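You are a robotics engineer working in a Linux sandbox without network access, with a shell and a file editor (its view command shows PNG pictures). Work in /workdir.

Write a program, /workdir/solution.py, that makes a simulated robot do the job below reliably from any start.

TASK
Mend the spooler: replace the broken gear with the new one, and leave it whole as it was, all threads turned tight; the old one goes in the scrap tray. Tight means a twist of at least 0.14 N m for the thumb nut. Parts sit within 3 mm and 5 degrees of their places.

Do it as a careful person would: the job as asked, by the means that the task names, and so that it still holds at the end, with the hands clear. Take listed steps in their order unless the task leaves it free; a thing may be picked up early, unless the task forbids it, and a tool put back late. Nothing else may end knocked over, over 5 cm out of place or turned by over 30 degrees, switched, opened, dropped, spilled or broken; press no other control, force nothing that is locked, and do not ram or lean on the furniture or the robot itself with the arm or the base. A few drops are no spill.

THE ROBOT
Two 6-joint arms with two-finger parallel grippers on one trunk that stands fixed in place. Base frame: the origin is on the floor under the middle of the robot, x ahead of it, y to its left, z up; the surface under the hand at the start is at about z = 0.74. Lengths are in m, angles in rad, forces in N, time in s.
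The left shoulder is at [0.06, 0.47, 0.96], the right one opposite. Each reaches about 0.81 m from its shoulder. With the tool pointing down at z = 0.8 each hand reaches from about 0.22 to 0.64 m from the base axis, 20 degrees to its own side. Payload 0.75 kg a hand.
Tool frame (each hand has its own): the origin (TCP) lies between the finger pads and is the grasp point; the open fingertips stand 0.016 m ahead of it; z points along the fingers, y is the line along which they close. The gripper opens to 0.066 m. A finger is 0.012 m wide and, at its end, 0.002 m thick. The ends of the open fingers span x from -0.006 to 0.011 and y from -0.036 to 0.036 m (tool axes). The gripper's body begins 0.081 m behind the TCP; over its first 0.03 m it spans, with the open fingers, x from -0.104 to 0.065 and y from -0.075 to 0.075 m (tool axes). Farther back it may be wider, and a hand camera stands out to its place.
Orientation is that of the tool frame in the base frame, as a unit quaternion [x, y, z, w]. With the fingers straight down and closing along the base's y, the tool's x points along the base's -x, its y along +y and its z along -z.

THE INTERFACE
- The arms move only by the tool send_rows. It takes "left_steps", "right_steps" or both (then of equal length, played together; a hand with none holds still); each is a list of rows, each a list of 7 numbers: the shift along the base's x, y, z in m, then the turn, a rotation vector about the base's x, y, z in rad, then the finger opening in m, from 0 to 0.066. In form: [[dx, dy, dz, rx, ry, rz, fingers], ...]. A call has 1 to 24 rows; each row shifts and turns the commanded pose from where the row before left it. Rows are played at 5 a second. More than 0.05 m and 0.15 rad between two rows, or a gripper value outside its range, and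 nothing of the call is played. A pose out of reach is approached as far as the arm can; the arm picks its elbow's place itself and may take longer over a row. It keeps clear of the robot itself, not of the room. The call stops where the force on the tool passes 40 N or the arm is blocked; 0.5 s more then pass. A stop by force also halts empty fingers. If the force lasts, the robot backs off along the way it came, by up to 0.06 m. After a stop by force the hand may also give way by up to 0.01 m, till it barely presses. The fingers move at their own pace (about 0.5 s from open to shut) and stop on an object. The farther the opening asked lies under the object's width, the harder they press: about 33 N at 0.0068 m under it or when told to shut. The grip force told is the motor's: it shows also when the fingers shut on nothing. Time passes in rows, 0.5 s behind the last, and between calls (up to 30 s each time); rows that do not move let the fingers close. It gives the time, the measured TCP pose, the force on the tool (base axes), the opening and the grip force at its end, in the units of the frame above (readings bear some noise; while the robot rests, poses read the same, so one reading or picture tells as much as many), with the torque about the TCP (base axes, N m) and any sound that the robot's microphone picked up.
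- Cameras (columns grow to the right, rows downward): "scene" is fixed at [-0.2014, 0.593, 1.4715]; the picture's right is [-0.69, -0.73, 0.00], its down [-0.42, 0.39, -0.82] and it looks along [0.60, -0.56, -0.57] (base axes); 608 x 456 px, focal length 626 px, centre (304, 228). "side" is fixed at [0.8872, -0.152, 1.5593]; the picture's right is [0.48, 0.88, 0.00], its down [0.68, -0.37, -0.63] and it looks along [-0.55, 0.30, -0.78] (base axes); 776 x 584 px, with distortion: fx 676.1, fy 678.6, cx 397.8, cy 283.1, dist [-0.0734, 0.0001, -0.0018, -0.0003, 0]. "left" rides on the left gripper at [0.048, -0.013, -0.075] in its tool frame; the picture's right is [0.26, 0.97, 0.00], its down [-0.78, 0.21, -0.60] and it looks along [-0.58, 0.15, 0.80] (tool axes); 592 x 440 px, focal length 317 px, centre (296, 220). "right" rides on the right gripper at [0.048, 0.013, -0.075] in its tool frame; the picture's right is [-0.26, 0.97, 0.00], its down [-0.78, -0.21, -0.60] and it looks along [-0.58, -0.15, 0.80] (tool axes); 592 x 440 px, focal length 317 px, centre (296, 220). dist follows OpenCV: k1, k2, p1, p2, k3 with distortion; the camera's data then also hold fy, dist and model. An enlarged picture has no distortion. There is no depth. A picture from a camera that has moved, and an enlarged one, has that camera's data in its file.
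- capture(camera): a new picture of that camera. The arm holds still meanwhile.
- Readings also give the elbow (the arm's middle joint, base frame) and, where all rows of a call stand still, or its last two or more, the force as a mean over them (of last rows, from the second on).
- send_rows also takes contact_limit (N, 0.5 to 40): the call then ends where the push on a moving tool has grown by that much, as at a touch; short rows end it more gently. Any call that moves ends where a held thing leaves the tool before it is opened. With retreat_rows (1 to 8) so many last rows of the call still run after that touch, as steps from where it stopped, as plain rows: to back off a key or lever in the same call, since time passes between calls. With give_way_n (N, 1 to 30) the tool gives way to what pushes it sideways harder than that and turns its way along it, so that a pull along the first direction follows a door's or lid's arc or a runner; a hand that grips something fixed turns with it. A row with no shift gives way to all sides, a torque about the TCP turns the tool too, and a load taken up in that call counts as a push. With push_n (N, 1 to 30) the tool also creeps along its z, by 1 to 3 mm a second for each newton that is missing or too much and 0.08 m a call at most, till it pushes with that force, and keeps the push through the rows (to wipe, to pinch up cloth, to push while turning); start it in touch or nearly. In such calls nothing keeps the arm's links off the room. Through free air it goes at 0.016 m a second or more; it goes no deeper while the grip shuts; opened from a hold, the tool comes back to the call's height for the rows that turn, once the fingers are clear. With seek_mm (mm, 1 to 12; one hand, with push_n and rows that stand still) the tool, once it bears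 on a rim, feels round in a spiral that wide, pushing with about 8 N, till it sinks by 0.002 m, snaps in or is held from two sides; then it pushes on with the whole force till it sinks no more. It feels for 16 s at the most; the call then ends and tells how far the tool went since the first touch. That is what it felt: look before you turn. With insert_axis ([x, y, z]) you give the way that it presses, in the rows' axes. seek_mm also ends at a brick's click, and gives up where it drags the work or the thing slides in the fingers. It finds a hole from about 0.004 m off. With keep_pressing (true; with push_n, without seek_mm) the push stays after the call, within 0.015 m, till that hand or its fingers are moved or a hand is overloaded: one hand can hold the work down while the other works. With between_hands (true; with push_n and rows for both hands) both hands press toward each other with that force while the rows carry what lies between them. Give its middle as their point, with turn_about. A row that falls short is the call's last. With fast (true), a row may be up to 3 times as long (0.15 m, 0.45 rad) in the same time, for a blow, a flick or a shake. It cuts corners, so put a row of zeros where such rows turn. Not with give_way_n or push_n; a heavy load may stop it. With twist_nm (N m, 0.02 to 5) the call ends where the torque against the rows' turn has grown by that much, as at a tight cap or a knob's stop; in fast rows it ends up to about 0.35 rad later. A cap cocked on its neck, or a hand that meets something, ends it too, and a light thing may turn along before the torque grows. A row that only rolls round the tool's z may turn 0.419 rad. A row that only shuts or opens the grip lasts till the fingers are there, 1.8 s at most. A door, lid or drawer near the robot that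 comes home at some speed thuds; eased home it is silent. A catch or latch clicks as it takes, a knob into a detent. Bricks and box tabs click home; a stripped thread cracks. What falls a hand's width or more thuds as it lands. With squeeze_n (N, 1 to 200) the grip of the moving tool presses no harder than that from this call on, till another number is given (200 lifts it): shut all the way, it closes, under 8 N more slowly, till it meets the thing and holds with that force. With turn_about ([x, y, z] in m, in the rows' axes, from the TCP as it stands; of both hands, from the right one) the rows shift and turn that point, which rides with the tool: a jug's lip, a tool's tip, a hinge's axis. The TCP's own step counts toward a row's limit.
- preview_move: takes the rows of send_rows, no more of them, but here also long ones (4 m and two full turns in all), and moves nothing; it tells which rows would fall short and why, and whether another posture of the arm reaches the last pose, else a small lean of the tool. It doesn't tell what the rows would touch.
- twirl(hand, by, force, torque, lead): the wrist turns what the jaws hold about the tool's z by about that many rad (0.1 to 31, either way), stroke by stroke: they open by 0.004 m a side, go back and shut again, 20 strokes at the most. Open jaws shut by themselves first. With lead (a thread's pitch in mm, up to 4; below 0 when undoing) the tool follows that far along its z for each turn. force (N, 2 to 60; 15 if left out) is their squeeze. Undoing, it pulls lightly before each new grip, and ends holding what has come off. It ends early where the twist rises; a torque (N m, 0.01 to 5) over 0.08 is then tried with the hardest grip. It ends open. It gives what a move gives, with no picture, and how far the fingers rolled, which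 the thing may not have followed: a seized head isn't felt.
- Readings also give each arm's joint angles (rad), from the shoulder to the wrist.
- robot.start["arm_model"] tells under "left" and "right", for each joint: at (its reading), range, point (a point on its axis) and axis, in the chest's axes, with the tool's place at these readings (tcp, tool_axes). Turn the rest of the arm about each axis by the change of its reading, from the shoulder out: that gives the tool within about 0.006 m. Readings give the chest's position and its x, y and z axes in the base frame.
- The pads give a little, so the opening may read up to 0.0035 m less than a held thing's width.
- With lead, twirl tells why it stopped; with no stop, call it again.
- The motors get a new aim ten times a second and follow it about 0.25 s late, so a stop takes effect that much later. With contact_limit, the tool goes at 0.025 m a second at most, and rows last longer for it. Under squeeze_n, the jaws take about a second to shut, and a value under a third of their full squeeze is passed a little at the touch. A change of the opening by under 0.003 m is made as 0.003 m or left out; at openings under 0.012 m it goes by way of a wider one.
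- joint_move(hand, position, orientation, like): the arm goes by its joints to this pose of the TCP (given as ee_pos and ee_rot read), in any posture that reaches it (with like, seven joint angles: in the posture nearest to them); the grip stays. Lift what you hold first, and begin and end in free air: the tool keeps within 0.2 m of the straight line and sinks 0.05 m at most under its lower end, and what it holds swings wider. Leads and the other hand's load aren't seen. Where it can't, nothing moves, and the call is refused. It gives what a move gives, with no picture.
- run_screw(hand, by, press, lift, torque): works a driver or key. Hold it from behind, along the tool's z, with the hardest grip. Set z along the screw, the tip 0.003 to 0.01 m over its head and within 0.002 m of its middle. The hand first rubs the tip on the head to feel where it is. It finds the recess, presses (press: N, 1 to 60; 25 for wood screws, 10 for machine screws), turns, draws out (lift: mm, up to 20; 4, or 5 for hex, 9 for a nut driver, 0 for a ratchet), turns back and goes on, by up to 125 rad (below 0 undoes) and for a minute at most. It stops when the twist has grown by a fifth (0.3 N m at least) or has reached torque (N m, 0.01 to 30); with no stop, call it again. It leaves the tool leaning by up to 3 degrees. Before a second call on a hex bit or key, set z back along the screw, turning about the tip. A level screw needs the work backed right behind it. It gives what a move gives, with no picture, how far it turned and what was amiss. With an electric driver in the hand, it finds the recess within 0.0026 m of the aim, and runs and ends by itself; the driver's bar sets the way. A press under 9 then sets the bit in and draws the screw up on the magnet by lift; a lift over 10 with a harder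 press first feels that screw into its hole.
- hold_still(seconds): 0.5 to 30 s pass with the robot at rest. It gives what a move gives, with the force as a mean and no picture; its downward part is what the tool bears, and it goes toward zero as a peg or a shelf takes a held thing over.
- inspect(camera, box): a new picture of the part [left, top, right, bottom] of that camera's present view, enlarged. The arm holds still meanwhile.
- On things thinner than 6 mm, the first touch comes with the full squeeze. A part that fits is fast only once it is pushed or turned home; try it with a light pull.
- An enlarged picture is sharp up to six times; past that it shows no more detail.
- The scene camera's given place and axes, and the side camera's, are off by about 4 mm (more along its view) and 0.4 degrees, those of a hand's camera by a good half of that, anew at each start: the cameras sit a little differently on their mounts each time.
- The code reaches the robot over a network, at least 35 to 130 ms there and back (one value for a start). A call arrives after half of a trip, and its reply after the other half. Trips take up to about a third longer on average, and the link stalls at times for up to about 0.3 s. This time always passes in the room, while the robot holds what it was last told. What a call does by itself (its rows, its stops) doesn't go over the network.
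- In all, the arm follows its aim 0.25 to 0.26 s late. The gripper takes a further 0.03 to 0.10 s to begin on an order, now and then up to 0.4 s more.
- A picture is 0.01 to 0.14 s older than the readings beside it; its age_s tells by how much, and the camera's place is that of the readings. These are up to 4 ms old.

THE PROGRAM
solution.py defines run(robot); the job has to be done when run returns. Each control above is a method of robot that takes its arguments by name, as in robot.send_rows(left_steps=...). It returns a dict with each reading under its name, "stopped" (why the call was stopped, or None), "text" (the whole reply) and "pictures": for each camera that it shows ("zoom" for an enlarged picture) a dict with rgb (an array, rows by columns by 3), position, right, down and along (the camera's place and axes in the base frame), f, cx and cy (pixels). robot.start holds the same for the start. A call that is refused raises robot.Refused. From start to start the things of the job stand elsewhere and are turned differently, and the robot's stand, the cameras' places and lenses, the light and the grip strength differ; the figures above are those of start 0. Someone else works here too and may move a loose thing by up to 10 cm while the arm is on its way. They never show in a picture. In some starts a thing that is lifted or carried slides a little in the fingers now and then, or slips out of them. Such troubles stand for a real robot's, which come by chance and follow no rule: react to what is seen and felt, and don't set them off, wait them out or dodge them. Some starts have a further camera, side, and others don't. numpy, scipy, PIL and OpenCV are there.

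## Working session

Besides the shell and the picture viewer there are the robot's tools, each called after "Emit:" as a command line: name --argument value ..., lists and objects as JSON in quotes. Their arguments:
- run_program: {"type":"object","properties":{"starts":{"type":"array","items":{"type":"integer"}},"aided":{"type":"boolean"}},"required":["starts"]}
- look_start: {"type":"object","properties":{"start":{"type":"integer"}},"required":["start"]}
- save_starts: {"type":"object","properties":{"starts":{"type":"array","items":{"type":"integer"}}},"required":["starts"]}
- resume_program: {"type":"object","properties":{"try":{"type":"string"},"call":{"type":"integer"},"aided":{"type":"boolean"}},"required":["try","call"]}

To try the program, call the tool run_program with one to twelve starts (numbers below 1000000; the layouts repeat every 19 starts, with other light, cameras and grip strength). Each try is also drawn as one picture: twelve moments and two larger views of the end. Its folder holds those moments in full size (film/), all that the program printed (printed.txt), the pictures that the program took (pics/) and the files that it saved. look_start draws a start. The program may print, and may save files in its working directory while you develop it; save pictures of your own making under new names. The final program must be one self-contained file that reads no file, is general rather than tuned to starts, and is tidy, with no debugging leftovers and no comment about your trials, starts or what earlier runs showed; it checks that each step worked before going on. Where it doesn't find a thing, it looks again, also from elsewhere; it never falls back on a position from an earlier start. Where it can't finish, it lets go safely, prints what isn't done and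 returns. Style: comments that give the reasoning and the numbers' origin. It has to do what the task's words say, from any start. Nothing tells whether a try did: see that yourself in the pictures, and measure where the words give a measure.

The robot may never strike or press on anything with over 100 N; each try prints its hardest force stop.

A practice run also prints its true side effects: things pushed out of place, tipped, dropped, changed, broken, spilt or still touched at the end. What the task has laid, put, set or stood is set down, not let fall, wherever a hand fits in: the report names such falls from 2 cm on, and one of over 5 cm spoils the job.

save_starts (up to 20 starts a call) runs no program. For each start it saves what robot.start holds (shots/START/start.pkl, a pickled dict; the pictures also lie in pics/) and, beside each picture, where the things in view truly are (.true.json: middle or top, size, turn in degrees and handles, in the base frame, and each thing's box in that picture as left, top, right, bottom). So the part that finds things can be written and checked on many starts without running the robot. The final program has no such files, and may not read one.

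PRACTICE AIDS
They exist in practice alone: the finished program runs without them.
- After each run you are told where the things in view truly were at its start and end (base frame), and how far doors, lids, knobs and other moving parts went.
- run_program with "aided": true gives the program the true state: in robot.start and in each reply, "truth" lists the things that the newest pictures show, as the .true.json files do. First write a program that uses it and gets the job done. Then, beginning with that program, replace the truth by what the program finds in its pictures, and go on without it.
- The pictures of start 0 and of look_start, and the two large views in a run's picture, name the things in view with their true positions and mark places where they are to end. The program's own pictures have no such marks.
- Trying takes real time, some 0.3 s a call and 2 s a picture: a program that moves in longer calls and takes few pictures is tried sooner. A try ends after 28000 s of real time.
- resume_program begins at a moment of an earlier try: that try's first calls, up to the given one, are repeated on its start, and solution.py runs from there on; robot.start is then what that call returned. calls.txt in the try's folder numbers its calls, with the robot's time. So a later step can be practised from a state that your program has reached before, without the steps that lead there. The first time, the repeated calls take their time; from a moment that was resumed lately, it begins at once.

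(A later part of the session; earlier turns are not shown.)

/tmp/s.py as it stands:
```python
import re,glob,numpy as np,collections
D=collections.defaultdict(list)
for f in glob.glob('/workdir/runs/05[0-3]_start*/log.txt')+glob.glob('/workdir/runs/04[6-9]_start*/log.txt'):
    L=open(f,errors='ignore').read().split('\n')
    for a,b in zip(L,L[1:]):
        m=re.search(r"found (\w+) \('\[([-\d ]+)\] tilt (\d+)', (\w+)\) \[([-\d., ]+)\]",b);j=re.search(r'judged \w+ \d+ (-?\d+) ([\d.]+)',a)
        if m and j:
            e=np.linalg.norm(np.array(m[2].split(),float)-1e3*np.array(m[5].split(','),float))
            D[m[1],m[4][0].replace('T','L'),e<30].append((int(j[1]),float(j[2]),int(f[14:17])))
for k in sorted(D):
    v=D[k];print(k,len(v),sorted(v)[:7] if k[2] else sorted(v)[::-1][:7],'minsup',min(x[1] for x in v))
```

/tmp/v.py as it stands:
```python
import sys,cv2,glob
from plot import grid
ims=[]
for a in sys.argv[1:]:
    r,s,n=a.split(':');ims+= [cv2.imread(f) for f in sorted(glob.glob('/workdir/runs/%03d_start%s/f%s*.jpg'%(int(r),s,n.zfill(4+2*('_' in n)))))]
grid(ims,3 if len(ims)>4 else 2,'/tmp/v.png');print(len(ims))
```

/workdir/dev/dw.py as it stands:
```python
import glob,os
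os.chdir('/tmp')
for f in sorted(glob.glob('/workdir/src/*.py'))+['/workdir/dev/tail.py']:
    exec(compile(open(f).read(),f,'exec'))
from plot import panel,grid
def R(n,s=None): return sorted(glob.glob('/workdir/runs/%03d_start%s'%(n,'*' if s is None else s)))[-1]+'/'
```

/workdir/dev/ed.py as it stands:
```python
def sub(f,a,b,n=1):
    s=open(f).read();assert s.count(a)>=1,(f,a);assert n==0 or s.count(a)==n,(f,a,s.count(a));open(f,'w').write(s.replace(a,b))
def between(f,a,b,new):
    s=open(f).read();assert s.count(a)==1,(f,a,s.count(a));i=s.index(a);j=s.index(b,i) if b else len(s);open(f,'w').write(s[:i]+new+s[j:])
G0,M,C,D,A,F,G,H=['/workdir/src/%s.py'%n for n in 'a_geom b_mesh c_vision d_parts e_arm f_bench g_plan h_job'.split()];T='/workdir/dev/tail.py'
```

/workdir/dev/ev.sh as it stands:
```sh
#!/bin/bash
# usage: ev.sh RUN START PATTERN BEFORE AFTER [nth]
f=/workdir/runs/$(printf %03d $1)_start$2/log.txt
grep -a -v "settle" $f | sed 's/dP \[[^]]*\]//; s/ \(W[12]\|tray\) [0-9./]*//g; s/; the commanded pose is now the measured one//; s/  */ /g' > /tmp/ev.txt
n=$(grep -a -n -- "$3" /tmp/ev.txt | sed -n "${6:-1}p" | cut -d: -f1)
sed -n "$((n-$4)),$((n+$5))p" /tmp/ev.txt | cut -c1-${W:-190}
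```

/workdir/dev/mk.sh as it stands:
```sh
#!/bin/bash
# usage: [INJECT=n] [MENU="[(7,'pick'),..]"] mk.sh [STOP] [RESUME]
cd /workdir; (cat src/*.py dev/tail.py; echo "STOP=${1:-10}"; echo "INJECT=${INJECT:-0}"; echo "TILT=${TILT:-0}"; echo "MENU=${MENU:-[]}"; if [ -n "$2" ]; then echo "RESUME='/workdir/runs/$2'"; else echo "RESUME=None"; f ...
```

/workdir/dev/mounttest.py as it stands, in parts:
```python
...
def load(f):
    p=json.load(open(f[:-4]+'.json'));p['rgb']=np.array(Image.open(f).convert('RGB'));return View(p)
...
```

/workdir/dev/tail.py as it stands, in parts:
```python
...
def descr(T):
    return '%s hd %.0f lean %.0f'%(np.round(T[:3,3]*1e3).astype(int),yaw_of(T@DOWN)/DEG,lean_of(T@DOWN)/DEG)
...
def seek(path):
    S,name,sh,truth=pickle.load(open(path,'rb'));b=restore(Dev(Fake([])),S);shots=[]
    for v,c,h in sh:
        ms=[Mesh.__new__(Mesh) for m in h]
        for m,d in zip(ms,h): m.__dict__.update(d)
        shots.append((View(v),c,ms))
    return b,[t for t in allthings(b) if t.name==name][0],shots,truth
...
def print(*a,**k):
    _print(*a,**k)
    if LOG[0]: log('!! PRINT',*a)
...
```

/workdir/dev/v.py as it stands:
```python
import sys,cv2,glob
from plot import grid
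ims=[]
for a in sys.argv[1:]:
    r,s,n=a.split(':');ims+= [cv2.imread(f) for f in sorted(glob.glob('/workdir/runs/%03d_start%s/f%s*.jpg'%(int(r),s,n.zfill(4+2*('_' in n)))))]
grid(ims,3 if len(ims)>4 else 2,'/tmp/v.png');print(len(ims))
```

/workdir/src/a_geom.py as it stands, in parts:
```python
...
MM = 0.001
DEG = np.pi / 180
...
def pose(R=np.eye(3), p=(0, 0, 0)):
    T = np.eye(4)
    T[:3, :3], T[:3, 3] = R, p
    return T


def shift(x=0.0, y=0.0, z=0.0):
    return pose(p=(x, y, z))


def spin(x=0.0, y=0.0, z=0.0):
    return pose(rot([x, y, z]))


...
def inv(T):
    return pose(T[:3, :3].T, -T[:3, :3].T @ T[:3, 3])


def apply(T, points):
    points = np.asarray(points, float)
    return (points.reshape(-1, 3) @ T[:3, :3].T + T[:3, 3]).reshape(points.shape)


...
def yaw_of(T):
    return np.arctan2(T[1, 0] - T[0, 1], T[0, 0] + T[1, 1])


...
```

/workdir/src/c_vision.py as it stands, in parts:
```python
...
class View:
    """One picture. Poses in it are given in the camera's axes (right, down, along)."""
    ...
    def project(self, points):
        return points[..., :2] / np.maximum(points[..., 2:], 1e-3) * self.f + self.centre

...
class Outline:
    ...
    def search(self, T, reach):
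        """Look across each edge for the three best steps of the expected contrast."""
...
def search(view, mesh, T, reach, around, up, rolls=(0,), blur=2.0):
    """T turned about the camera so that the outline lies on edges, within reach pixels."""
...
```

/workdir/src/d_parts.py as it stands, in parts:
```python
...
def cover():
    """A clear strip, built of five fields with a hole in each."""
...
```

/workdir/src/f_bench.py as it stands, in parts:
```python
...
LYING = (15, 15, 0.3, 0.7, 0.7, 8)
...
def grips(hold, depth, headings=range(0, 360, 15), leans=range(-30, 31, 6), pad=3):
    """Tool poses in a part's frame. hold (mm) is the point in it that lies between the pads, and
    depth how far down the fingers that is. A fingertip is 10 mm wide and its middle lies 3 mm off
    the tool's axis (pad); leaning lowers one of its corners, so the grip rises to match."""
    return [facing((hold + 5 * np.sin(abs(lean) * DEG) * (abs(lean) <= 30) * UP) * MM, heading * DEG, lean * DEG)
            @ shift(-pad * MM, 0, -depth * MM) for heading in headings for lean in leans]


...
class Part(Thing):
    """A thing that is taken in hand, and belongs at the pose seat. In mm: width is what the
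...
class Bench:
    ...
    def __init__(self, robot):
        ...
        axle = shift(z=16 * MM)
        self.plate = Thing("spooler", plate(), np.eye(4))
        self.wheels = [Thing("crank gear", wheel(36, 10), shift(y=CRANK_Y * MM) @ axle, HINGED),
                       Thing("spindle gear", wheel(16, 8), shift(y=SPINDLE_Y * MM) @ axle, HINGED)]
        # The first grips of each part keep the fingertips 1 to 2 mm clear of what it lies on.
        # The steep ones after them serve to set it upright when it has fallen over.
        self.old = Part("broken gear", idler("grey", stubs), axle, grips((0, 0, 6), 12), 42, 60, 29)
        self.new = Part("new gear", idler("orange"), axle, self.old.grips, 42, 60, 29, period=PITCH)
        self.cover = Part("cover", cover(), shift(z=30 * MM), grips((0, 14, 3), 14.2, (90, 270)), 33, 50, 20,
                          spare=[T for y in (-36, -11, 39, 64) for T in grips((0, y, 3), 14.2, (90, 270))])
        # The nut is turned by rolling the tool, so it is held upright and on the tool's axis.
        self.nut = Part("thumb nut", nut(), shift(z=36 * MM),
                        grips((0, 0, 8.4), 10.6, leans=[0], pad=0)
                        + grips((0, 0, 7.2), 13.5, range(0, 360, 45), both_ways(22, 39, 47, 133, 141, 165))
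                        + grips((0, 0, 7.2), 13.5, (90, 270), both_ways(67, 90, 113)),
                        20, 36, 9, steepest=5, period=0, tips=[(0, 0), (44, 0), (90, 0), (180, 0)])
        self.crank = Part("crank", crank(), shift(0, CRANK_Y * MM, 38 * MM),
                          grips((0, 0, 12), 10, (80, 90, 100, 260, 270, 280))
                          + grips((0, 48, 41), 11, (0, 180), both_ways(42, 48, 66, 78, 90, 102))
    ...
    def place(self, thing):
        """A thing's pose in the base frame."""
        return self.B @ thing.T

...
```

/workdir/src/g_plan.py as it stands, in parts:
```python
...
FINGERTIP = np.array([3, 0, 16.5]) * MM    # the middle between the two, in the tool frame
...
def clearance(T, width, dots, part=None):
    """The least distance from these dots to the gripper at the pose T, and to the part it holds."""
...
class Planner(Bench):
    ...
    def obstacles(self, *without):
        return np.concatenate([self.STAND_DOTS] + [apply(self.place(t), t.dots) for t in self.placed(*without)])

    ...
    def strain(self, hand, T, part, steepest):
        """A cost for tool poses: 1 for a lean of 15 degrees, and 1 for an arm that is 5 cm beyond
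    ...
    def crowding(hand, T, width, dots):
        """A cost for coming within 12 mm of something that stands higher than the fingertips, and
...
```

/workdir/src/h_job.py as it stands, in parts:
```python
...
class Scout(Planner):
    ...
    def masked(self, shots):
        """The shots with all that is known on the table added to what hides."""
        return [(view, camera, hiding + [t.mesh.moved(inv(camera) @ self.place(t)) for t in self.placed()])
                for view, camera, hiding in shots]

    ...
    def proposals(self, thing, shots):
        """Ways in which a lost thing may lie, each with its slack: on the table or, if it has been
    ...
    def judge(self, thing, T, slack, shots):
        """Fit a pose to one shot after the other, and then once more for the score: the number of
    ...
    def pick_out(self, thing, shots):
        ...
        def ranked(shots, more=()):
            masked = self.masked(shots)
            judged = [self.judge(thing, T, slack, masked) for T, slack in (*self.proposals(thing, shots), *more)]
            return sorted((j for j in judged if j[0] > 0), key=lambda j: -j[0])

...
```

```bash
cd /workdir && cat > /tmp/t1.py <<'EOF'
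from dw import *
np.set_printoptions(precision=3)
b,t,shots,truth=seek('/workdir/runs/061_start67/seek0563_cover.pkl')
print(b.B[:3,3],yaw_of(b.B)/DEG)
t.T=inv(b.B)@shift(.550,-.082,b.B[2,3])@spin(z=-2*DEG)@shift(y=-.018);t.slack=LYING
print(b.B[:3,3],b.place(t)[:3,3],yaw_of(b.place(t))/DEG, 'leaflet',b.place(b.leaflet)[:3,3],yaw_of(b.place(b.leaflet))/DEG)
dots=b.obstacles(t)
for h in b.hands:
    P=b.place(t)@t.grips;S=b.strain(h,P,t,b.STEEPEST)
    for T,g,s in zip(P,t.grips,S):
        if s<3:
            per={o.name:[round(float(clearance(T,w,(lambda d:d[d[:,2]>apply(T,FINGERTIP)[2]-.0005])(apply(b.place(o),o.dots)))*1e3),1) for w in (.05,.044,.040)] for o in (b.plate,b.leaflet)}
            print(h.side,np.round(apply(g,FINGERTIP)[1]*1e3),descr(T),'%.1f'%s,per,b.crowding(h,T,t.opening,dots))
EOF
dev/py /tmp/t1.py 2>&1 | head -40
```

```text
[ 0.477 -0.034  0.738] 0.34830909180080416
[ 0.477 -0.034  0.738] [ 0.549 -0.1    0.738] -2.0 leaflet [ 0.584 -0.011  0.738] 0.027250862542312744
right -36.0 [ 548 -134  756] hd 88 lean 6 2.3 {'spooler': [3.3, 4.7, 5.2], 'leaflet': [0.0, 0.1, 0.6]} inf
right -36.0 [ 548 -136  757] hd 88 lean 12 2.0 {'spooler': [3.8, 5.1, 5.7], 'leaflet': [0.0, 0.0, 0.0]} inf
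right -35.0 [ 548 -138  757] hd 88 lean 18 2.4 {'spooler': [4.8, 5.8, 6.6], 'leaflet': [0.0, 0.0, 0.0]} inf
right -35.0 [ 548 -143  755] hd -92 lean 18 2.5 {'spooler': [6.5, 7.3, 8.2], 'leaflet': [0.0, 0.0, 0.0]} inf
right -36.0 [ 548 -142  756] hd -92 lean 12 2.1 {'spooler': [5.8, 6.7, 7.6], 'leaflet': [0.0, 0.0, 0.0]} inf
right -36.0 [ 548 -140  756] hd -92 lean 6 2.2 {'spooler': [5.2, 6.2, 7.0], 'leaflet': [0.0, 0.1, 0.3]} inf
right -10.0 [ 549 -113  757] hd 88 lean 18 2.9 {'spooler': [0.0, 0.0, 0.0], 'leaflet': [0.0, 0.0, 0.0]} inf
right -11.0 [ 549 -117  756] hd -92 lean 12 2.9 {'spooler': [0.0, 0.0, 0.0], 'leaflet': [0.0, 0.0, 0.0]} inf
```

```bash
cd /workdir && ls shots | head -30; ls dev; cat > /tmp/t2.py <<'EOF'
from dw import *
ims=[]
for s,cam,side in [(0,'side','right'),(0,'side','left'),(0,'scene','right'),(8,'scene','right')]:
    st=pickle.load(open('/workdir/shots/%d/start.pkl'%s,'rb'))
    if cam not in st['pictures']: continue
    p=st['pictures'][cam];v=View(p);T=pose(Rotation.from_quat(st[side+'_ee_rot']).as_matrix(),st[side+'_ee_pos'])
    K=5;c=v.project(apply(inv(v.camera)@T,[0,0,-.06]));x0,y0=np.int32(c-60);x0=max(x0,0);y0=max(y0,0)
    im=np.uint8(255*(v.rgb[y0:y0+120,x0:x0+120,::-1]/255.)**.5);im=cv2.resize(im,None,fx=K,fy=K,interpolation=cv2.INTER_CUBIC)
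    im=cv2.copyMakeBorder(im,0,600-im.shape[0],0,600-im.shape[1],0)
    for z,col in((-.062,(0,255,0)),(-.081,(0,0,255))):
        q=np.array([(-.035,-.077,z),(.035,-.077,z),(.035,.077,z),(-.035,.077,z)]);px=(v.project(apply(inv(v.camera)@T,q))-(x0,y0)+.5)*K
        cv2.polylines(im,[np.int32(px)],True,col,1,cv2.LINE_AA)
    for y in(-.034,.034):
        px=(v.project(apply(inv(v.camera)@T,[.003,y,.0165]))-(x0,y0)+.5)*K;cv2.circle(im,tuple(np.int32(px)),3,(255,0,0),-1)
    ims.append(im)
cv2.imwrite('/tmp/v.png',np.vstack([np.hstack(ims[:2]),np.hstack(ims[2:4])]))
EOF
dev/py /tmp/t2.py
```

```text
0
1
10
11
12
13
14
15
16
17
18
2
3
4
5
6
7
8
9
XN.pkl
build.sh
cal2.pkl
chains.py
dv.py
dw.py
ed.py
ev.sh
exp1.py
exp10.py
exp11.py
exp12.py
exp13.py
exp14.py
exp15.py
exp16.py
exp2.py
exp3.py
exp4.py
exp5.py
exp6.py
exp7.py
exp8.py
exp9.py
final.sh
fing.pkl
k009.pkl
kin.py
kin2.py
l.sh
lg.sh
lib0.py
lib1.py
lib2.py
mk.sh
models.py
models_old.py
mounttest.py
mounttest2.py
pecks.py
phase.py
plot.py
py
rect.py
seektest.py
sh.py
shape.py
sum.sh
tail.py
truths.py
v.py
wedge.py
```

View /tmp/v.png

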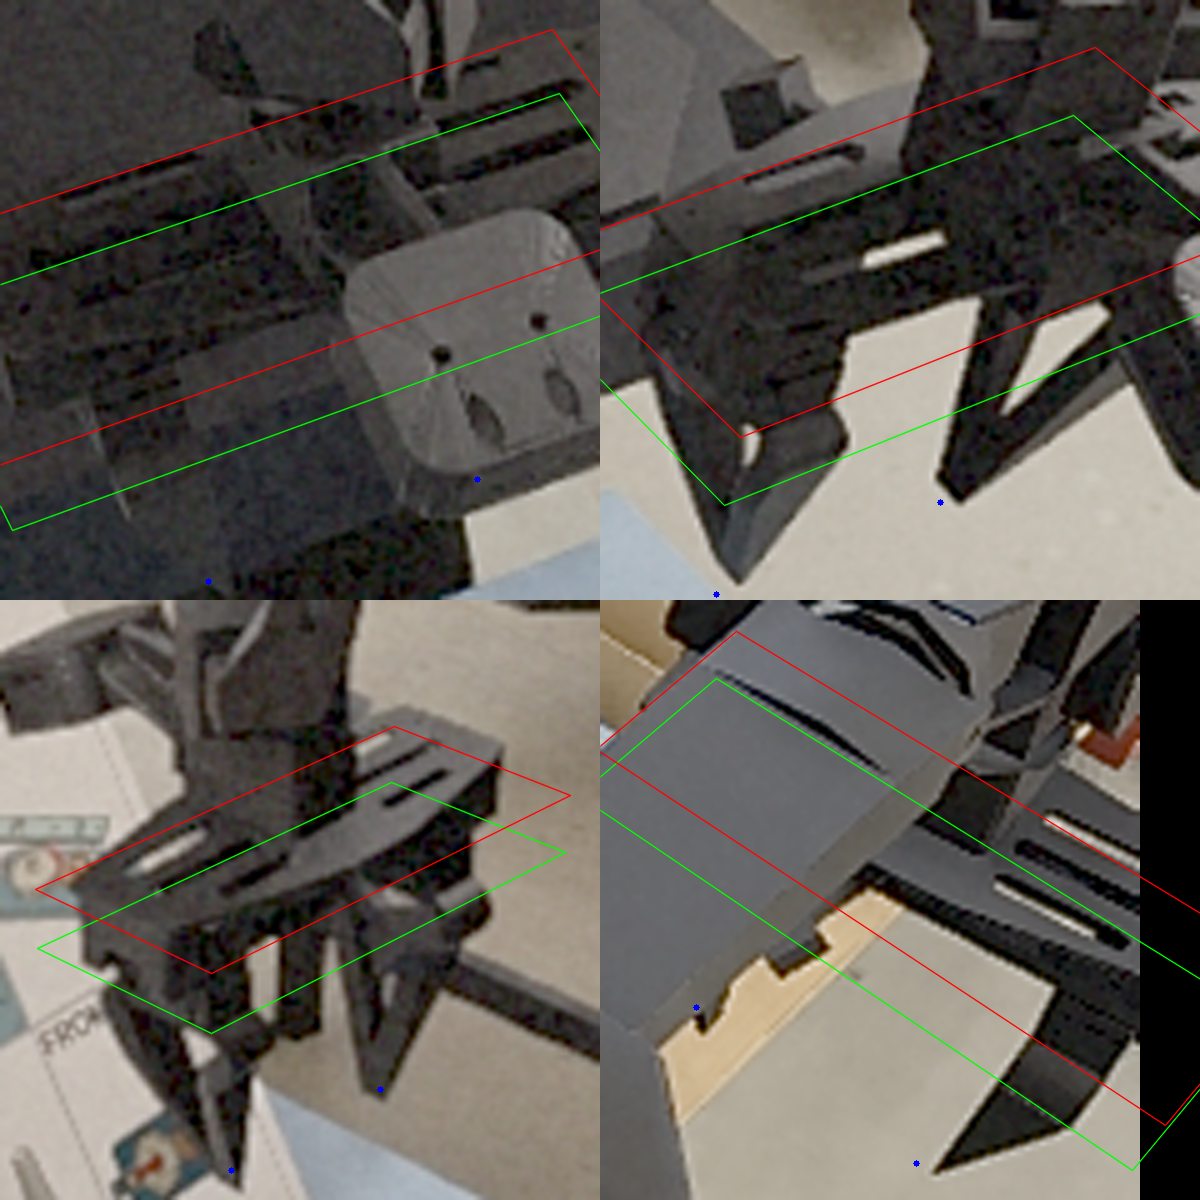

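```bash
cd /workdir && for r in $(ls -d runs/0[456]?_start*); do f=$r/log.txt; [ -f $f ] || continue; grep -aq "DROPS \[\]" $f || continue; python3 - $f <<'EOF'
import sys,re
L=open(sys.argv[1],errors='ignore').read().split('\n');step='?';B=None
for i,l in enumerate(L):
    m=re.search(r'=== STEP (\d)',l)
    if m: step=m[1]
    m=re.search(r'\] B \[ *([-\d.]+) +([-\d.]+)',l)
    if m: B=float(m[1]),float(m[2])
    if ('left the tool' in l and 'stopped:' in l) or 'slipped out' in l:
        nx=[x for x in L[i:i+200] if re.search(r'\] (!! )?found|FAILED',x)][:1]
        end=[x for x in L if 'FAILED' in x]
        print(sys.argv[1][5:-8],'S'+step,B and (round(B[0]),round(B[1])),re.sub(r'\[\d+\] (!! )?|\s\d+s$','',nx[0])[:105] if nx else '',('FAIL '+end[0][-45:]) if end else '')
EOF
done
```

```text
058_start64 S3 (423, 15) found cover ('[540 306 742] tilt 0', True) [0.539, 0.302, 0.743] y-14.0 t180 
058_start64 S3 (423, 15) found cover ('[540 306 742] tilt 0', True) [0.539, 0.302, 0.743] y-14.0 t180 
058_start65 S3 (369, 63) found cover ('[340 448 742] tilt 0', True) [0.34, 0.447, 0.743] y3.0 t0 
058_start65 S3 (369, 63) found cover ('[340 448 742] tilt 0', True) [0.34, 0.447, 0.743] y3.0 t0 
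058_start70 S7 (470, 67)  
058_start70 S7 (470, 67)  
058_start74 S0 (375, 117) found cone False [0.366, 1.806, 0.023] y172.0 t101 FAIL RINT FAILED Unfinished('not found: the cone')
058_start74 S0 (375, 117) found cone False [0.366, 1.806, 0.023] y172.0 t101 FAIL RINT FAILED Unfinished('not found: the cone')
058_start75 S8 (474, 66) found crank ('[352 182 750] tilt 90', True) [0.351, 0.179, 0.75] y-47.0 t90 
058_start75 S8 (474, 66) found crank ('[352 182 750] tilt 90', True) [0.351, 0.179, 0.75] y-47.0 t90 
060_start67 S3 (475, -35) found cover ('[552 -28 742] tilt 0', True) [0.544, -0.03, 0.743] y-96.0 t0 FAIL AILED Unfinished('no grip reaches the cover')
060_start67 S3 (475, -35) found cover ('[552 -28 742] tilt 0', True) [0.544, -0.03, 0.743] y-96.0 t0 FAIL AILED Unfinished('no grip reaches the cover')
```

```bash
cd /workdir; for r in $(ls -d runs/0[3456]?_start*); do f=$r/log.txt; [ -f $f ] || continue; grep -aq "INJECT drop" $f && continue; python3 - $f <<'EOF'
import sys,re
L=open(sys.argv[1],errors='ignore').read().split('\n');step='?';B=None;last=-99
for i,l in enumerate(L):
    m=re.search(r'=== STEP (\d)',l)
    if m: step=m[1]
    m=re.search(r'\] B \[ *([-\d.]+) +([-\d.]+)',l)
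    if m: B=float(m[1]),float(m[2])
    if ('left the tool' in l or 'slipped out' in l) and i>last+5:
        last=i
        nx=[x for x in L[i:i+200] if re.search(r'\] (!! )?found|FAILED',x)][:1]
        end=[x for x in L if 'FAILED' in x]
        print(sys.argv[1][5:-8],'S'+step,B and (round(B[0]),round(B[1])),re.sub(r'\[\d+\] (!! )?|\s\d+s$','',nx[0])[:105] if nx else '',('FAIL '+end[0][-35:]) if end else '')
EOF
done; ls -d runs/0[3456]?_start* | wc -l
```

```text
041_start1 S7 (470, 63) PRINT FAILED Unfinished('the thumb nut could not be put in its place') FAIL nut could not be put in its place')
041_start1 S7 (470, 63) PRINT FAILED Unfinished('the thumb nut could not be put in its place') FAIL nut could not be put in its place')
041_start1 S7 (470, 63) PRINT FAILED Unfinished('the thumb nut could not be put in its place') FAIL nut could not be put in its place')
041_start1 S7 (470, 63) PRINT FAILED Unfinished('the thumb nut could not be put in its place') FAIL nut could not be put in its place')
041_start13 S4 (470, 67) PRINT FAILED Unfinished('not found: the broken gear') FAIL ished('not found: the broken gear')
041_start15 S7 (472, 118)  
041_start18 S7 (475, 66)  FAIL nut could not be put in its place')
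041_start18 S7 (475, 66) PRINT FAILED Unfinished('the thumb nut could not be put in its place') FAIL nut could not be put in its place')
041_start3 S2 (521, -90) PRINT FAILED Unfinished('not found: the thumb nut') FAIL inished('not found: the thumb nut')
041_start6 S7 (372, 62) PRINT FAILED Unfinished('the thumb nut could not be put in its place') FAIL nut could not be put in its place')
041_start9 S2 (517, -82) PRINT FAILED Unfinished('not found: the thumb nut') FAIL inished('not found: the thumb nut')
044_start1 S3 (470, 64)  FAIL ed('too many attempts have failed')
050_start23 S0 (421, -34) PRINT FAILED Unfinished('not found: the cone') FAIL D Unfinished('not found: the cone')
050_start37 S8 (474, 67) PRINT FAILED Unfinished('not found: the crank') FAIL  Unfinished('not found: the crank')
058_start64 S3 (423, 15) found cover ('[540 306 742] tilt 0', True) [0.539, 0.302, 0.743] y-14.0 t180 
058_start65 S3 (369, 63) found cover ('[340 448 742] tilt 0', True) [0.34, 0.447, 0.743] y3.0 t0 
058_start70 S7 (470, 67)  
058_start74 S0 (375, 117) found cone False [0.366, 1.806, 0.023] y172.0 t101 FAIL D Unfinished('not found: the cone')
058_start75 S8 (474, 66) found crank ('[352 182 750] tilt 90', True) [0.351, 0.179, 0.75] y-47.0 t90 
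060_start67 S3 (475, -35) found cover ('[552 -28 742] tilt 0', True) [0.544, -0.03, 0.743] y-96.0 t0 FAIL nished('no grip reaches the cover')
157
```

```bash
cd /workdir && cat > /tmp/e1.py <<'EOF'
from ed import *
sub(F,'''        self.cover = Part("cover", cover(), shift(z=30 * MM), grips((0, 14, 3), 14.2, (90, 270)), 33, 50, 20,
                          spare=[T for y in (-36, -11, 39, 64) for T in grips((0, y, 3), 14.2, (90, 270))])
''','''        # From the spindle's hole to its end the cover is as long as it is wide, so it can be pinched there too.
        self.cover = Part("cover", cover(), shift(z=30 * MM), grips((0, 14, 3), 14.2, (90, 270)), 33, 50, 20,
                          spare=[T for y in (-36, -11, 39, 64) for T in grips((0, y, 3), 14.2, (90, 270))]
                          + grips((0, -63, 3), 13.7, (0, 180), range(-24, 25, 6)))
''')
EOF
dev/py /tmp/e1.py; dev/mk.sh 7 060_start67/mark6.pkl
```

```text
(no output)
```

Emit:
resume_program --try "060_start67" --call 496 --aided true

```text
start 67: the program ran to its end; ended at 987 s after 335 calls; force stops 0; side effects: none; picture: runs/062_start67/film.png
truly, at the start (base frame, m): crank gear middle [0.47, 0.022, 0.773], turned -90.0 degrees; spindle gear middle [0.47, -0.074, 0.773], turned -90.0 degrees; new gear middle [0.359, -0.131, 0.746], turned -136.0 degrees; gear cover middle [0.47, -0.018, 0.773], turned -90.0 degrees; thumb nut middle [0.47, -0.036, 0.782], turned -90.0 degrees; spooler crank middle [0.47, 0.045, 0.805], turned -90.0 degrees; winding cone middle [0.47, -0.074, 0.826], turned -90.0 degrees; broken gear middle [0.47, -0.036, 0.762], turned -82.0 degrees; scrap tray top [0.467, 0.183, 0.744], turned -118.0 degrees; scrap tray middle [0.467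, 0.183, 0.755], turned -118.0 degrees; leaflet middle [0.668, -0.026, 0.873], turned -90.0 degrees
truly, at the end (base frame, m): crank gear middle [0.47, 0.022, 0.773], turned -92.0 degrees; spindle gear middle [0.47, -0.074, 0.773], turned -91.0 degrees; new gear middle [0.47, -0.036, 0.762], turned -131.0 degrees; gear cover middle [0.55, 0.101, 0.743], turned -93.0 degrees; thumb nut middle [0.494, -0.223, 0.746], turned 177.0 degrees; spooler crank middle [0.32, -0.257, 0.762], turned -88.0 degrees; winding cone middle [0.429, -0.288, 0.788], turned -90.0 degrees; broken gear middle [0.467, 0.182, 0.75], turned -35.0 degrees; scrap tray top [0.467, 0.183, 0.744], turned -118.0 degrees; scrap tray middle [0.467, 0.183, 0.755], turned -118.0 degrees
Trying again: the fingers met something on the way to the cover
Trying again: the fingers met something on the way to the cover
Trying again: the fingers met something on the way to the cover
Trying again: the fingers met something on the way to the cover
Trying again: the fingers met something on the way to the cover
Trying again: the fingers met something on the way to the cover
Trying again: the fingers met something on the way to the cover
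Trying again: the fingers met something on the way to the cover
Trying again: the fingers met something on the way to the cover
Trying again: the fingers met something on the way to the cover
Trying again: the fingers met something on the way to the cover
Trying again: the fingers met something on the way to the cover
Trying again: the fingers met something on the way to the cover
Trying again: the fingers met something on the way to the cover
Trying again: the fingers met something on the way to the cover
Trying again: the fingers met something on the way to the cover
FAILED Unfinished('no grip reaches the cover')
calls 831 sim 987 real 269 cpu 56
```

```bash
cd /workdir && W=230 dev/ev.sh 62 67 "=== STEP 6" 0 52
```

```text
[496] === STEP 6 putting on the cover t 0
[496] plan cover NONE 0.0s
[496] plan cover left [557 53 757] hd -6 lean 24 s0.595 c3 -> [289 31 757] hd 0 lean 24 s0.475 c15 0.1s
[498] travel r [ 260 -470 1018] hd 0 lean 0 calls 2 miss [-0.6 -0.4 -9.8 -0.1 1.9 -0.4]
[500] travel l [529 55 821] hd -6 lean 24 calls 4 miss [-1.3 -1.6 5.1 -0.4 -0.1 -0.4]
[501] look l cover OK 0.8s plate 0.69/134 cover 0.39/169 | d [ 0.1 0.4 -0.1 0.2 0.4 0.3]
[506] look l cover OK 0.6s plate 0.81/174 cover 0.40/158 | d [ 0.3 -0.9 0. 0.1 -0.2 0.1]
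[517] advance left 5.5 xy [0. 0.2] z/F 17.4/-1 17.8/0 17.1/0 14.3/1 10.4/2 8.1/0 5.2/5 5.3/4 5.6/5 5.4/2 5.5/1
[517] !! PRINT Trying again: the fingers met something on the way to the cover
[517] !! RECOVER
[520] plan cover NONE 0.0s
[520] plan cover left [557 52 757] hd -5 lean 24 s0.596 c4 -> [289 31 757] hd 0 lean 24 s0.475 c15 0.1s
[522] travel l [529 55 821] hd -5 lean 24 calls 2 miss [-1.1 1.9 -0.7 -0. -0. -0. ]
[523] look l cover OK 0.8s plate 0.73/119 cover 0.37/164 | d [ 0.1 1.6 -0.1 0. 0.3 1.3]
[527] look l cover OK 0.7s plate 0.83/173 cover 0.40/153 | d [-0. -0.4 -0.1 -0. 0.4 -0.2]
[535] advance left 5.8 xy [-0.8 0.7] z/F 16.9/1 16.9/-1 10.6/-2 6.3/2 6.2/2 6.2/0 6.2/5 5.8/7
[535] !! PRINT Trying again: the fingers met something on the way to the cover
[535] !! RECOVER
[538] plan cover NONE 0.0s
[538] plan cover left [550 54 755] hd 176 lean 24 s0.591 c3 -> [333 97 755] hd 0 lean 24 s0.526 c16 0.1s
[541] travel l [522 56 819] hd 176 lean 24 calls 3 miss [-0.2 -1.5 1.7 -0.1 -0.2 -0.4]
[542] look l cover OK 1.7s plate 0.42/172 cover 0.43/288 | d [ 1.8 -2.4 -0.1 0.5 -0.1 1.2]
[546] look l cover OK 1.3s plate 0.42/171 cover 0.38/174 | d [-0.1 0.1 -0. -0.1 -0. -0.2]
[554] advance left 5.5 xy [-1.6 1.1] z/F 17.6/-2 11.4/-0 11.3/1 10.3/0 6.4/2 5.4/9 5.4/10 5.5/10
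[554] !! PRINT Trying again: the fingers met something on the way to the cover
[554] !! RECOVER
[557] plan cover NONE 0.0s
[557] plan cover left [556 51 757] hd -3 lean 24 s0.598 c4 -> [289 31 757] hd 0 lean 24 s0.475 c15 0.1s
[560] travel l [528 53 821] hd -3 lean 24 calls 3 miss [ 0.8 -1.2 3.2 -0.3 -0.3 0.2]
[561] look l cover OK 0.9s plate 0.67/141 cover 0.36/166 | d [-0.5 0.1 -0.1 0. 0.4 0.8]
[565] look l cover OK 0.7s plate 0.82/182 cover 0.39/148 | d [ 0.1 -0.4 -0.1 0.1 0.4 0.1]
[573] advance left 5.8 xy [-1.4 0.9] z/F 16.8/-2 14.2/1 12.7/1 10.6/-1 8.5/1 6.1/4 5.9/6 5.8/7
[573] !! PRINT Trying again: the fingers met something on the way to the cover
[573] !! RECOVER
[576] plan cover NONE 0.0s
[576] plan cover left [549 51 755] hd 178 lean 24 s0.594 c4 -> [333 97 755] hd 0 lean 24 s0.526 c16 0.1s
[579] travel l [521 52 819] hd 178 lean 24 calls 3 miss [ 1.6 -1.5 3.6 -0.2 -0.2 -0.5]
[580] look l cover OK 1.8s plate 0.40/158 cover 0.35/176 | d [ 1.8 -1.7 -0.1 0.5 -0. 0.2]
[582] look l cover OK 1.3s plate 0.40/151 cover 0.38/170 | d [-0. 0.2 -0. 0.1 -0. -0.4]
[592] advance left 5.5 xy [-0.4 0.4] z/F 19.8/0 17.6/1 14.9/2 13.2/2 10.2/0 5.8/3 5.6/5 5.5/4 5.5/4 5.5/7
[592] !! PRINT Trying again: the fingers met something on the way to the cover
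[592] !! RECOVER
[595] plan cover NONE 0.0s
[595] plan cover left [551 50 755] hd 178 lean 24 s0.596 c5 -> [333 97 755] hd 0 lean 24 s0.526 c16 0.1s
[597] travel l [523 51 819] hd 178 lean 24 calls 2 miss [ 1.3 0.5 3.8 -0.4 -0.2 0.2]
[598] look l cover OK 1.6s plate 0.45/175 cover 0.44/287 | d [ 1.1 0.7 -0.2 0.5 -0. 2.1]
[600] look l cover OK 1.3s plate 0.43/158 cover 0.42/187 | d [ 0.1 0.1 -0.1 0.3 -0. -0.2]
[610] advance left 5.4 xy [-0.9 0.8] z/F 18.5/2 15.4/1 13.9/1 11.9/1 8.0/0 6.1/2 5.9/1 5.7/0 5.8/4 5.4/9
[610] !! PRINT Trying again: the fingers met something on the way to the cover
[610] !! RECOVER
[613] plan cover NONE 0.0s
[613] plan cover left [551 50 755] hd 179 lean 24 s0.597 c5 -> [333 97 755] hd 0 lean 24 s0.526 c16 0.1s
[615] travel l [522 50 819] hd 179 lean 24 calls 2 miss [ 2.7 0.9 3.2 -0.4 -0.2 0.2]
```

```bash
cd /workdir && ls runs/0[56]*/seek*_cover.pkl | tr '\n' ' '; cat > /tmp/t3.py <<'EOF'
from dw import *
import sys
for f in sorted(glob.glob('/workdir/runs/0[56]*/seek*_cover.pkl')):
    try: b,t,shots,truth=seek(f)
    except Exception as e: print(f,e);continue
    if len(shots)!=2 or not truth: continue
    m=b.masked(shots);out=[]
    for flip in (0,180):
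        yaw=(truth['yaw']+90+flip)*DEG
        best=None
        for dx,dy in product((-.008,0,.008),(-.008,0,.008)):
            T=inv(b.B)@shift(truth['centre'][0]+dx,truth['centre'][1]+dy,b.B[2,3])@spin(z=yaw)@shift(y=-.018)
            j=b.judge(t,T,LYING,m)
            if best is None or j[0]>best[0]: best=j
        out.append('%.0f %.2f'%best[:2])
    print(f[14:],truth['centre'],truth['yaw'],truth['tilt'],out,flush=True)
EOF
timeout 550 dev/py /tmp/t3.py 2>&1 | tail -30
```

```text
runs/051_start19/seek0365_cover.pkl runs/051_start19/seek0370_cover.pkl runs/051_start37/seek0580_cover.pkl runs/051_start37/seek0585_cover.pkl runs/051_start38/seek0338_cover.pkl runs/051_start38/seek0344_cover.pkl runs/051_start39/seek0395_cover.pkl runs/051_start39/seek0401_cover.pkl runs/052_start16/seek0504_cover.pkl runs/052_start16/seek0509_cover.pkl runs/052_start3/seek0597_cover.pkl runs/052_start3/seek0603_cover.pkl runs/053_start22/seek0585_cover.pkl runs/053_start22/seek0590_cover.pkl runs/053_start25/seek0541_cover.pkl runs/053_start25/seek0547_cover.pkl runs/053_start35/seek0578_cover.pkl runs/053_start35/seek0583_cover.pkl runs/054_start40/seek0383_cover.pkl runs/054_start40/seek0388_cover.pkl runs/054_start44/seek0361_cover.pkl runs/054_start44/seek0366_cover.pkl runs/054_start48/seek0503_cover.pkl runs/054_start48/seek0508_cover.pkl runs/054_start48/seek0523_cover.pkl runs/054_start48/seek0529_cover.pkl runs/058_start64/seek0405_cover.pkl runs/058_start64/seek0410_cover.pkl runs/058_start65/seek0325_cover.pkl runs/058_start65/seek0331_cover.pkl runs/058_start71/seek0473_cover.pkl runs/058_start71/seek0478_cover.pkl runs/058_start73/seek0501_cover.pkl runs/058_start73/seek0507_cover.pkl runs/058_start75/seek0462_cover.pkl runs/058_start75/seek0468_cover.pkl runs/060_start105/seek0513_cover.pkl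 runs/060_start105/seek0518_cover.pkl runs/060_start67/seek0390_cover.pkl runs/060_start67/seek0396_cover.pkl runs/061_start67/seek0523_cover.pkl runs/061_start67/seek0529_cover.pkl runs/061_start67/seek0557_cover.pkl runs/061_start67/seek0563_cover.pkl runs/062_start67/seek0823_cover.pkl runs/062_start67/seek0829_cover.pkl 051_start19/seek0370_cover.pkl [0.42, 0.236, 0.743] -33.0 180 ['201 0.51', '104 0.38']
051_start37/seek0585_cover.pkl [0.501, 0.424, 0.743] 0.0 0 ['207 0.51', '109 0.38']
051_start38/seek0344_cover.pkl [0.373, 0.432, 0.743] 0.0 0 ['231 0.54', '131 0.41']
051_start39/seek0401_cover.pkl [0.433, 0.342, 0.743] -54.0 0 ['179 0.45', '101 0.36']
052_start16/seek0509_cover.pkl [0.561, 0.352, 0.743] -176.0 0 ['175 0.43', '99 0.36']
052_start3/seek0603_cover.pkl [0.503, -0.425, 0.743] 0.0 0 ['198 0.50', '110 0.38']
053_start22/seek0590_cover.pkl [0.52, -0.344, 0.743] -90.0 0 ['158 0.44', '78 0.34']
053_start25/seek0547_cover.pkl [0.358, -0.186, 0.743] -90.0 0 ['171 0.46', '82 0.35']
053_start35/seek0583_cover.pkl [0.367, 0.283, 0.743] -43.0 0 ['203 0.49', '116 0.39']
054_start40/seek0388_cover.pkl [0.42, -0.018, 0.773] -90.0 0 ['7 0.75', '7 0.74']
054_start44/seek0366_cover.pkl [0.37, 0.082, 0.773] -90.0 0 ['8 0.62', '8 0.59']
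054_start48/seek0508_cover.pkl [0.319, -0.188, 0.743] -90.0 0 ['169 0.43', '105 0.36']
054_start48/seek0529_cover.pkl [0.319, -0.188, 0.743] -90.0 0 ['150 0.41', '76 0.33']
058_start64/seek0410_cover.pkl [0.539, 0.302, 0.743] -14.0 180 ['110 0.39', '41 0.30']
058_start65/seek0331_cover.pkl [0.34, 0.447, 0.743] 3.0 0 ['167 0.46', '83 0.35']
058_start71/seek0478_cover.pkl [0.319, -0.011, 0.743] -90.0 0 ['166 0.44', '81 0.34']
058_start73/seek0507_cover.pkl [0.597, 0.355, 0.743] 0.0 0 ['150 0.44', '73 0.34']
058_start75/seek0468_cover.pkl [0.498, 0.428, 0.743] 0.0 0 ['151 0.44', '64 0.33']
060_start105/seek0518_cover.pkl [0.342, -0.202, 0.743] -89.0 0 ['199 0.50', '114 0.39']
060_start67/seek0396_cover.pkl [0.544, -0.03, 0.743] -96.0 0 ['119 0.46', '78 0.39']
061_start67/seek0529_cover.pkl [0.542, -0.074, 0.743] -91.0 0 ['178 0.48', '105 0.39']
061_start67/seek0563_cover.pkl [0.542, -0.084, 0.743] -92.0 0 ['197 0.50', '113 0.40']
062_start67/seek0829_cover.pkl [0.55, 0.101, 0.743] -93.0 0 ['188 0.47', '102 0.37']
```

```bash
cd /workdir && dev/py dev/v.py 62:67:501 62:67:506 62:67:542 62:67:546
```

```text
4
```

```bash
cd /workdir && cat > /tmp/e1.py <<'EOF'
from ed import *
sub(H,'''            masked = self.masked(shots)
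            judged = [self.judge(thing, T, slack, masked) for T, slack in (*self.proposals(thing, shots), *more)]
''','''            masked, poses = self.masked(shots), [*self.proposals(thing, shots), *more]
            if thing is self.cover:    # only the edges of its holes tell one end from the other
                poses += [(T @ shift(y=2 * thing.middle[1]) @ spin(z=np.pi), slack) for T, slack in poses]
            judged = [self.judge(thing, T, slack, masked) for T, slack in poses]
''')
EOF
dev/py /tmp/e1.py; cat > /tmp/t4.py <<'EOF'
from dw import *
S=pickle.load(open('/workdir/runs/060_start67/mark6.pkl','rb'))
S['T'][5]['T']=None
pickle.dump(S,open('/workdir/runs/060_start67/mark6b.pkl','wb'))
EOF
dev/py /tmp/t4.py; dev/mk.sh 7 060_start67/mark6b.pkl
```

```text
(no output)
```

Emit:
resume_program --try "060_start67" --call 496 --aided true

```text
start 67: the program ran to its end; ended at 772 s after 124 calls; force stops 0; side effects: none; picture: runs/063_start67/film.png
truly, at the start (base frame, m): crank gear middle [0.47, 0.022, 0.773], turned -90.0 degrees; spindle gear middle [0.47, -0.074, 0.773], turned -90.0 degrees; new gear middle [0.359, -0.131, 0.746], turned -136.0 degrees; gear cover middle [0.47, -0.018, 0.773], turned -90.0 degrees; thumb nut middle [0.47, -0.036, 0.782], turned -90.0 degrees; spooler crank middle [0.47, 0.045, 0.805], turned -90.0 degrees; winding cone middle [0.47, -0.074, 0.826], turned -90.0 degrees; broken gear middle [0.47, -0.036, 0.762], turned -82.0 degrees; scrap tray top [0.467, 0.183, 0.744], turned -118.0 degrees; scrap tray middle [0.467, 0.183, 0.755], turned -118.0 degrees; leaflet middle [0.668, -0.026, 0.873], turned -90.0 degrees
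truly, at the end (base frame, m): crank gear middle [0.47, 0.022, 0.773], turned -92.0 degrees; spindle gear middle [0.47, -0.074, 0.773], turned -91.0 degrees; new gear middle [0.47, -0.036, 0.762], turned -131.0 degrees; gear cover middle [0.47, -0.018, 0.773], turned -90.0 degrees; spooler crank middle [0.32, -0.257, 0.762], turned -88.0 degrees; winding cone middle [0.429, -0.288, 0.788], turned -90.0 degrees; broken gear middle [0.467, 0.182, 0.75], turned -35.0 degrees; scrap tray top [0.467, 0.183, 0.744], turned -118.0 degrees; scrap tray middle [0.467, 0.183, 0.755], turned -118.0 degrees
DONE
calls 620 sim 772 real 132 cpu 38
```

```bash
cd /workdir && W=200 dev/ev.sh 63 67 "found cover" 1 44 | grep -v "^\[[0-9]*\] travel"; (timeout 500 dev/py dev/wedge.py 1 150 | grep -v "^\[0\] " > /tmp/w1.txt &  timeout 500 dev/py dev/wedge.py 2 150 | grep -v "^\[0\] " > /tmp/w2.txt; wait); cut -c1-200 /tmp/w1.txt /tmp/w2.txt
```

```text
[507] judged cover 12 -9 0.24 [478 -16 782] tilt 0 F | -15 0.23 [476 -17 792] tilt 18 F | -16 0.23 [478 -16 782] tilt 0 F TRUE [0.544, -0.03, 0.743] y-96.0 t0
[507] !! found cover False [0.544, -0.03, 0.743] y-96.0 t0 4s
[510] look r plate OK 0.1s plate 0.56/308 new 0.53/105 nut 0.69/43 crank 0.61/108 cone 0.77/98
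[513] look r plate OK 0.1s plate 0.52/214 new 0.58/111 nut 0.67/43 crank 0.59/76 cone 0.76/86
[515] look r plate NOT SEEN 0.1s nut 0.70/50 crank 0.66/107 cone 0.90/110
[518] look r plate OK 0.1s plate 0.48/262 new 0.54/150 nut 0.71/54 cone 0.89/130
[523] look l plate OK 0.1s plate 0.56/335 new 0.58/98
[526] look l plate OK 0.1s plate 0.53/122 new 0.55/51
[528] look l plate NOT SEEN 0.1s 
[531] look l plate OK 0.1s plate 0.53/139
[534] look l plate OK 0.1s plate 0.50/239 new 0.64/246
[537] look l plate OK 0.2s plate 0.51/409 new 0.48/159
[537] judged cover 20 149 0.43 [552 -28 742] tilt 0 L | 129 0.43 [552 -28 742] tilt 0 F | 113 0.41 [549 -28 746] tilt 5 F TRUE [0.544, -0.03, 0.743] y-96.0 t0
[537] judged cover 18 76 0.45 [552 -28 742] tilt 0 L | 76 0.45 [552 -28 742] tilt 0 L | 44 0.36 [552 -28 742] tilt 0 L TRUE [0.544, -0.03, 0.743] y-96.0 t0
[537] !! found cover ('[552 -28 742] tilt 0', True) [0.544, -0.03, 0.743] y-96.0 t0 18s
[537] plan cover NONE 0.1s
[537] plan cover right [ 545 -109 757] hd -6 lean 12 s0.583 c7 -> [ 499 -368 756] hd 90 lean 12 s0.452 c33 0.0s
[542] look r cover OK 0.8s plate 0.46/80 cover 0.45/182 nut 0.42/47 | d [-0.3 -1.3 -0. -0.1 -0.1 0.2]
[546] look r cover OK 0.8s plate 0.59/187 cover 0.41/127 | d [ 0.3 0.3 0.2 -0.2 -0.5 -0. ]
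[553] advance left 0.3 xy [-1. -0.5] z/F 18.4/-2 20.7/0 19.8/0 15.0/1 10.9/0 6.0/0 1.7/1 0.3/0
[557] grip w 30.2 force 33.1 {}
[559] look r cover OK 0.9s plate 0.46/173 cover 0.50/145 | d [ 1.2 -0.3 0.7 0.3 1.8 -0.6] inhand [ 2.5 -0.3 10.7]
[559] plan cover NONE 0.0s
[559] plan cover right [ 499 -367 756] hd 90 lean 14 s0.452 c36 0.0s
[563] look r cover OK 2.3s plate 0.52/99 new 0.30/27 nut 0.55/47 cover 0.61/198 | d [-0. -0.2 0.3 0.3 0.2 0.1] inhand [ 2.5 -0.2 10.7]
[571] advance left 5.2 xy [-1.3 0.2] z/F 13.7/-1 11.6/0 10.3/0 7.9/0 5.9/3 5.5/9 5.2/10
[575] look r cover OK 1.9s plate 0.42/136 new 0.26/27 cover 0.44/179 nut 0.53/45 cone 0.75/27 | d [ 1.7 -0.4 -0.2 -0.4 0.4 0.9]
[575] plan cover right [ 481 -367 755] hd 1 lean 18 s0.504 c14 -> [478 -77 786] hd -90 lean 18 s0.539 c17 0.1s
[578] look r cover OK 0.5s cover 0.47/163 cone 0.90/87 | d [-0.1 -1.1 -0. -0. 0. -0.6]
[580] look r cover OK 0.6s cover 0.49/221 cone 0.86/85 | d [-0.6 0.6 -0. 0. 0. 0.4]
[586] advance left -0.4 xy [-0.5 0.6] z/F 19.0/1 15.8/2 12.2/2 8.3/1 4.6/2 0.6/1 -0.4/1
054_start47 nut [ 39. -35.  20.] tilt 180 ['NONE(75)'] 12s
060_start74 nut [109. -71.   7.] tilt 0 ['NONE(193)'] 35s
058_start67 nut [-37. -25.  20.] tilt 180 ['r [436 -36 773] hd -90 lean 25 way [  -0. -140.]', 'ok'] 11s
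060_start93 nut [ 30. -22.  24.] tilt 90 ['NONE(97)'] 15s
060_start93 nut [-40. -70.  24.] tilt 90 ['r [328  62 774] hd -78 lean 23 way [  19. -108.]', 'ok'] 4s
060_start98 crank [95. 45. 10.] tilt 90 ['NONE(77)'] 6s
060_start98 nut [ 32. -48.  20.] tilt 0 ['NONE(82)'] 9s
060_start86 nut [-67.  60.  10.] tilt 44 ['l [414   0 758] hd -72 lean 19 way [-27.  75.]', 'ok'] 6s
054_start45 crank [ 18. 154.  13.] tilt 148 ['NONE(74)'] 8s
058_start64 nut [-39. -12.  24.] tilt 90 ['r [384  30 771] hd 83 lean 20 way [ -24. -138.]', 'ok'] 7s
058_start67 nut [ 42. -13.  20.] tilt 180 ['NONE(99)'] 17s
060_start85 nut [76. 32.  7.] tilt 180 ['NONE(71)'] 9s
054_start51 nut [-62. 101.   7.] tilt 180 ['l [405 144 760] hd 100 lean 25 way [-9. 49.]', 'ok'] 11s
060_start86 crank [188. -21.  13.] tilt 148 ['NONE(217)'] 6s
058_start75 nut [39. -7. 24.] tilt 90 ['NONE(119)'] 20s
058_start71 nut [-71.  36.  10.] tilt 44 ['l [405  73 759] hd -70 lean 25 way [-17.  47.]', 'ok'] 9s
054_start41 crank [ 97. -12.  10.] tilt 90 ['NONE(57)'] 6s
060_start98 nut [-38. -18.  24.] tilt 90 ['r [476 -87 772] hd -90 lean 25 way [  -0. -150.]', 'ok'] 8s
058_start69 cone [-139. -112.   23.] tilt 102 ['NONE(116)'] 16s
054_start41 cone [97. 35. 23.] tilt 102 ['NONE(56)'] 9s
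060_start79 nut [ 76. -63.  11.] tilt 90 ['r [ 594 -134  756] hd 83 lean 18 way [-16. -89.]', 'ok'] 4s
new {(0, 'ok'): 28}
cover {(0, 'ok'): 30}
nut {(0, 'NONE'): 7, (1, 'ok'): 8, (0, 'ok'): 13}
crank {(0, 'ok'): 22, (0, 'NONE'): 4}
cone {(0, 'ok'): 25, (0, 'NONE'): 2}
054_start41 nut [66. 11. 10.] tilt 44 ['NONE(54)'] 10s
054_start46 crank [70. 23. 22.] tilt 18 ['l [436  36 759] hd 89 lean 13 way [  0. 150.]', 'ok'] 3s
058_start64 cone [189.  67.  23.] tilt 102 ['NONE(191)'] 15s
054_start49 nut [ 63. -19.   7.] tilt 180 ['l [436  68 759] hd -90 lean 20 way [  -0. -120.]', 'ok'] 9s
60_start104 new [153. -29.   6.] tilt 0 ['NONE(169)'] 5s
060_start79 crank [82. 40. 10.] tilt 90 ['NONE(45)'] 5s
060_start93 crank [-102.   -8.   10.] tilt 90 ['NONE(4)'] 3s
054_start51 nut [ 51. -95.  11.] tilt 90 ['r [511 -54 759] hd -120 lean 25 way [55. 95.]', 'NONE(104)'] 42s
054_start44 nut [-38.  13.  23.] tilt 44 ['NONE(188)'] 26s
058_start69 nut [-62.  96.  10.] tilt 44 ['l [311 -17 757] hd -80 lean 15 way [-14.  79.]', 'ok'] 4s
060_start74 crank [ 60. 143.  13.] tilt 148 ['NONE(89)'] 7s
054_start49 nut [-65. -12.  11.] tilt 90 ['l [309  77 758] hd 80 lean 15 way [-17. -98.]', 'ok'] 21s
054_start48 crank [197.  72.  10.] tilt 90 ['NONE(244)'] 5s
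054_start50 new [149. -58.   6.] tilt 0 ['NONE(163)'] 13s
058_start69 crank [-69.  88.  13.] tilt 148 ['l [310 -57 757] hd -82 lean 19 way [-17.  98.]', 'ok'] 8s
054_start41 nut [-35.  17.  20.] tilt 0 ['NONE(194)'] 27s
054_start49 crank [61. -1. 13.] tilt 148 ['l [434 118 759] hd -90 lean 20 way [  -0. -150.]', 'l [442 -31 758] hd 80 lean 10 way [-10. -59.]', 'l [436 -96 760] hd -110 lean 27 way [-10. -28.]', 'ok'] 
054_start44 crank [ 39. 233.  13.] tilt 148 ['l [394 242 761] hd 70 lean 20 way [17. 47.]', 'NONE(45)'] 7s
054_start42 crank [82. 57. 13.] tilt 148 ['r [493 -28 757] hd 78 lean 14 way [12. 69.]', 'ok'] 4s
054_start51 nut [37. 21. 20.] tilt 180 ['NONE(74)'] 11s
058_start70 crank [97. 66. 10.] tilt 90 ['NONE(52)'] 6s
054_start44 cover [173. -58.   3.] tilt 0 ['NONE(296)'] 30s
new {(0, 'ok'): 25, (0, 'NONE'): 2}
cover {(0, 'ok'): 29, (0, 'NONE'): 1}
nut {(0, 'ok'): 21, (0, 'NONE'): 4, (1, 'ok'): 3, (1, 'NONE'): 1}
crank {(0, 'ok'): 17, (1, 'ok'): 3, (0, 'NONE'): 5, (3, 'ok'): 1, (1, 'NONE'): 1}
cone {(0, 'ok'): 24, (0, 'NONE'): 1}
```

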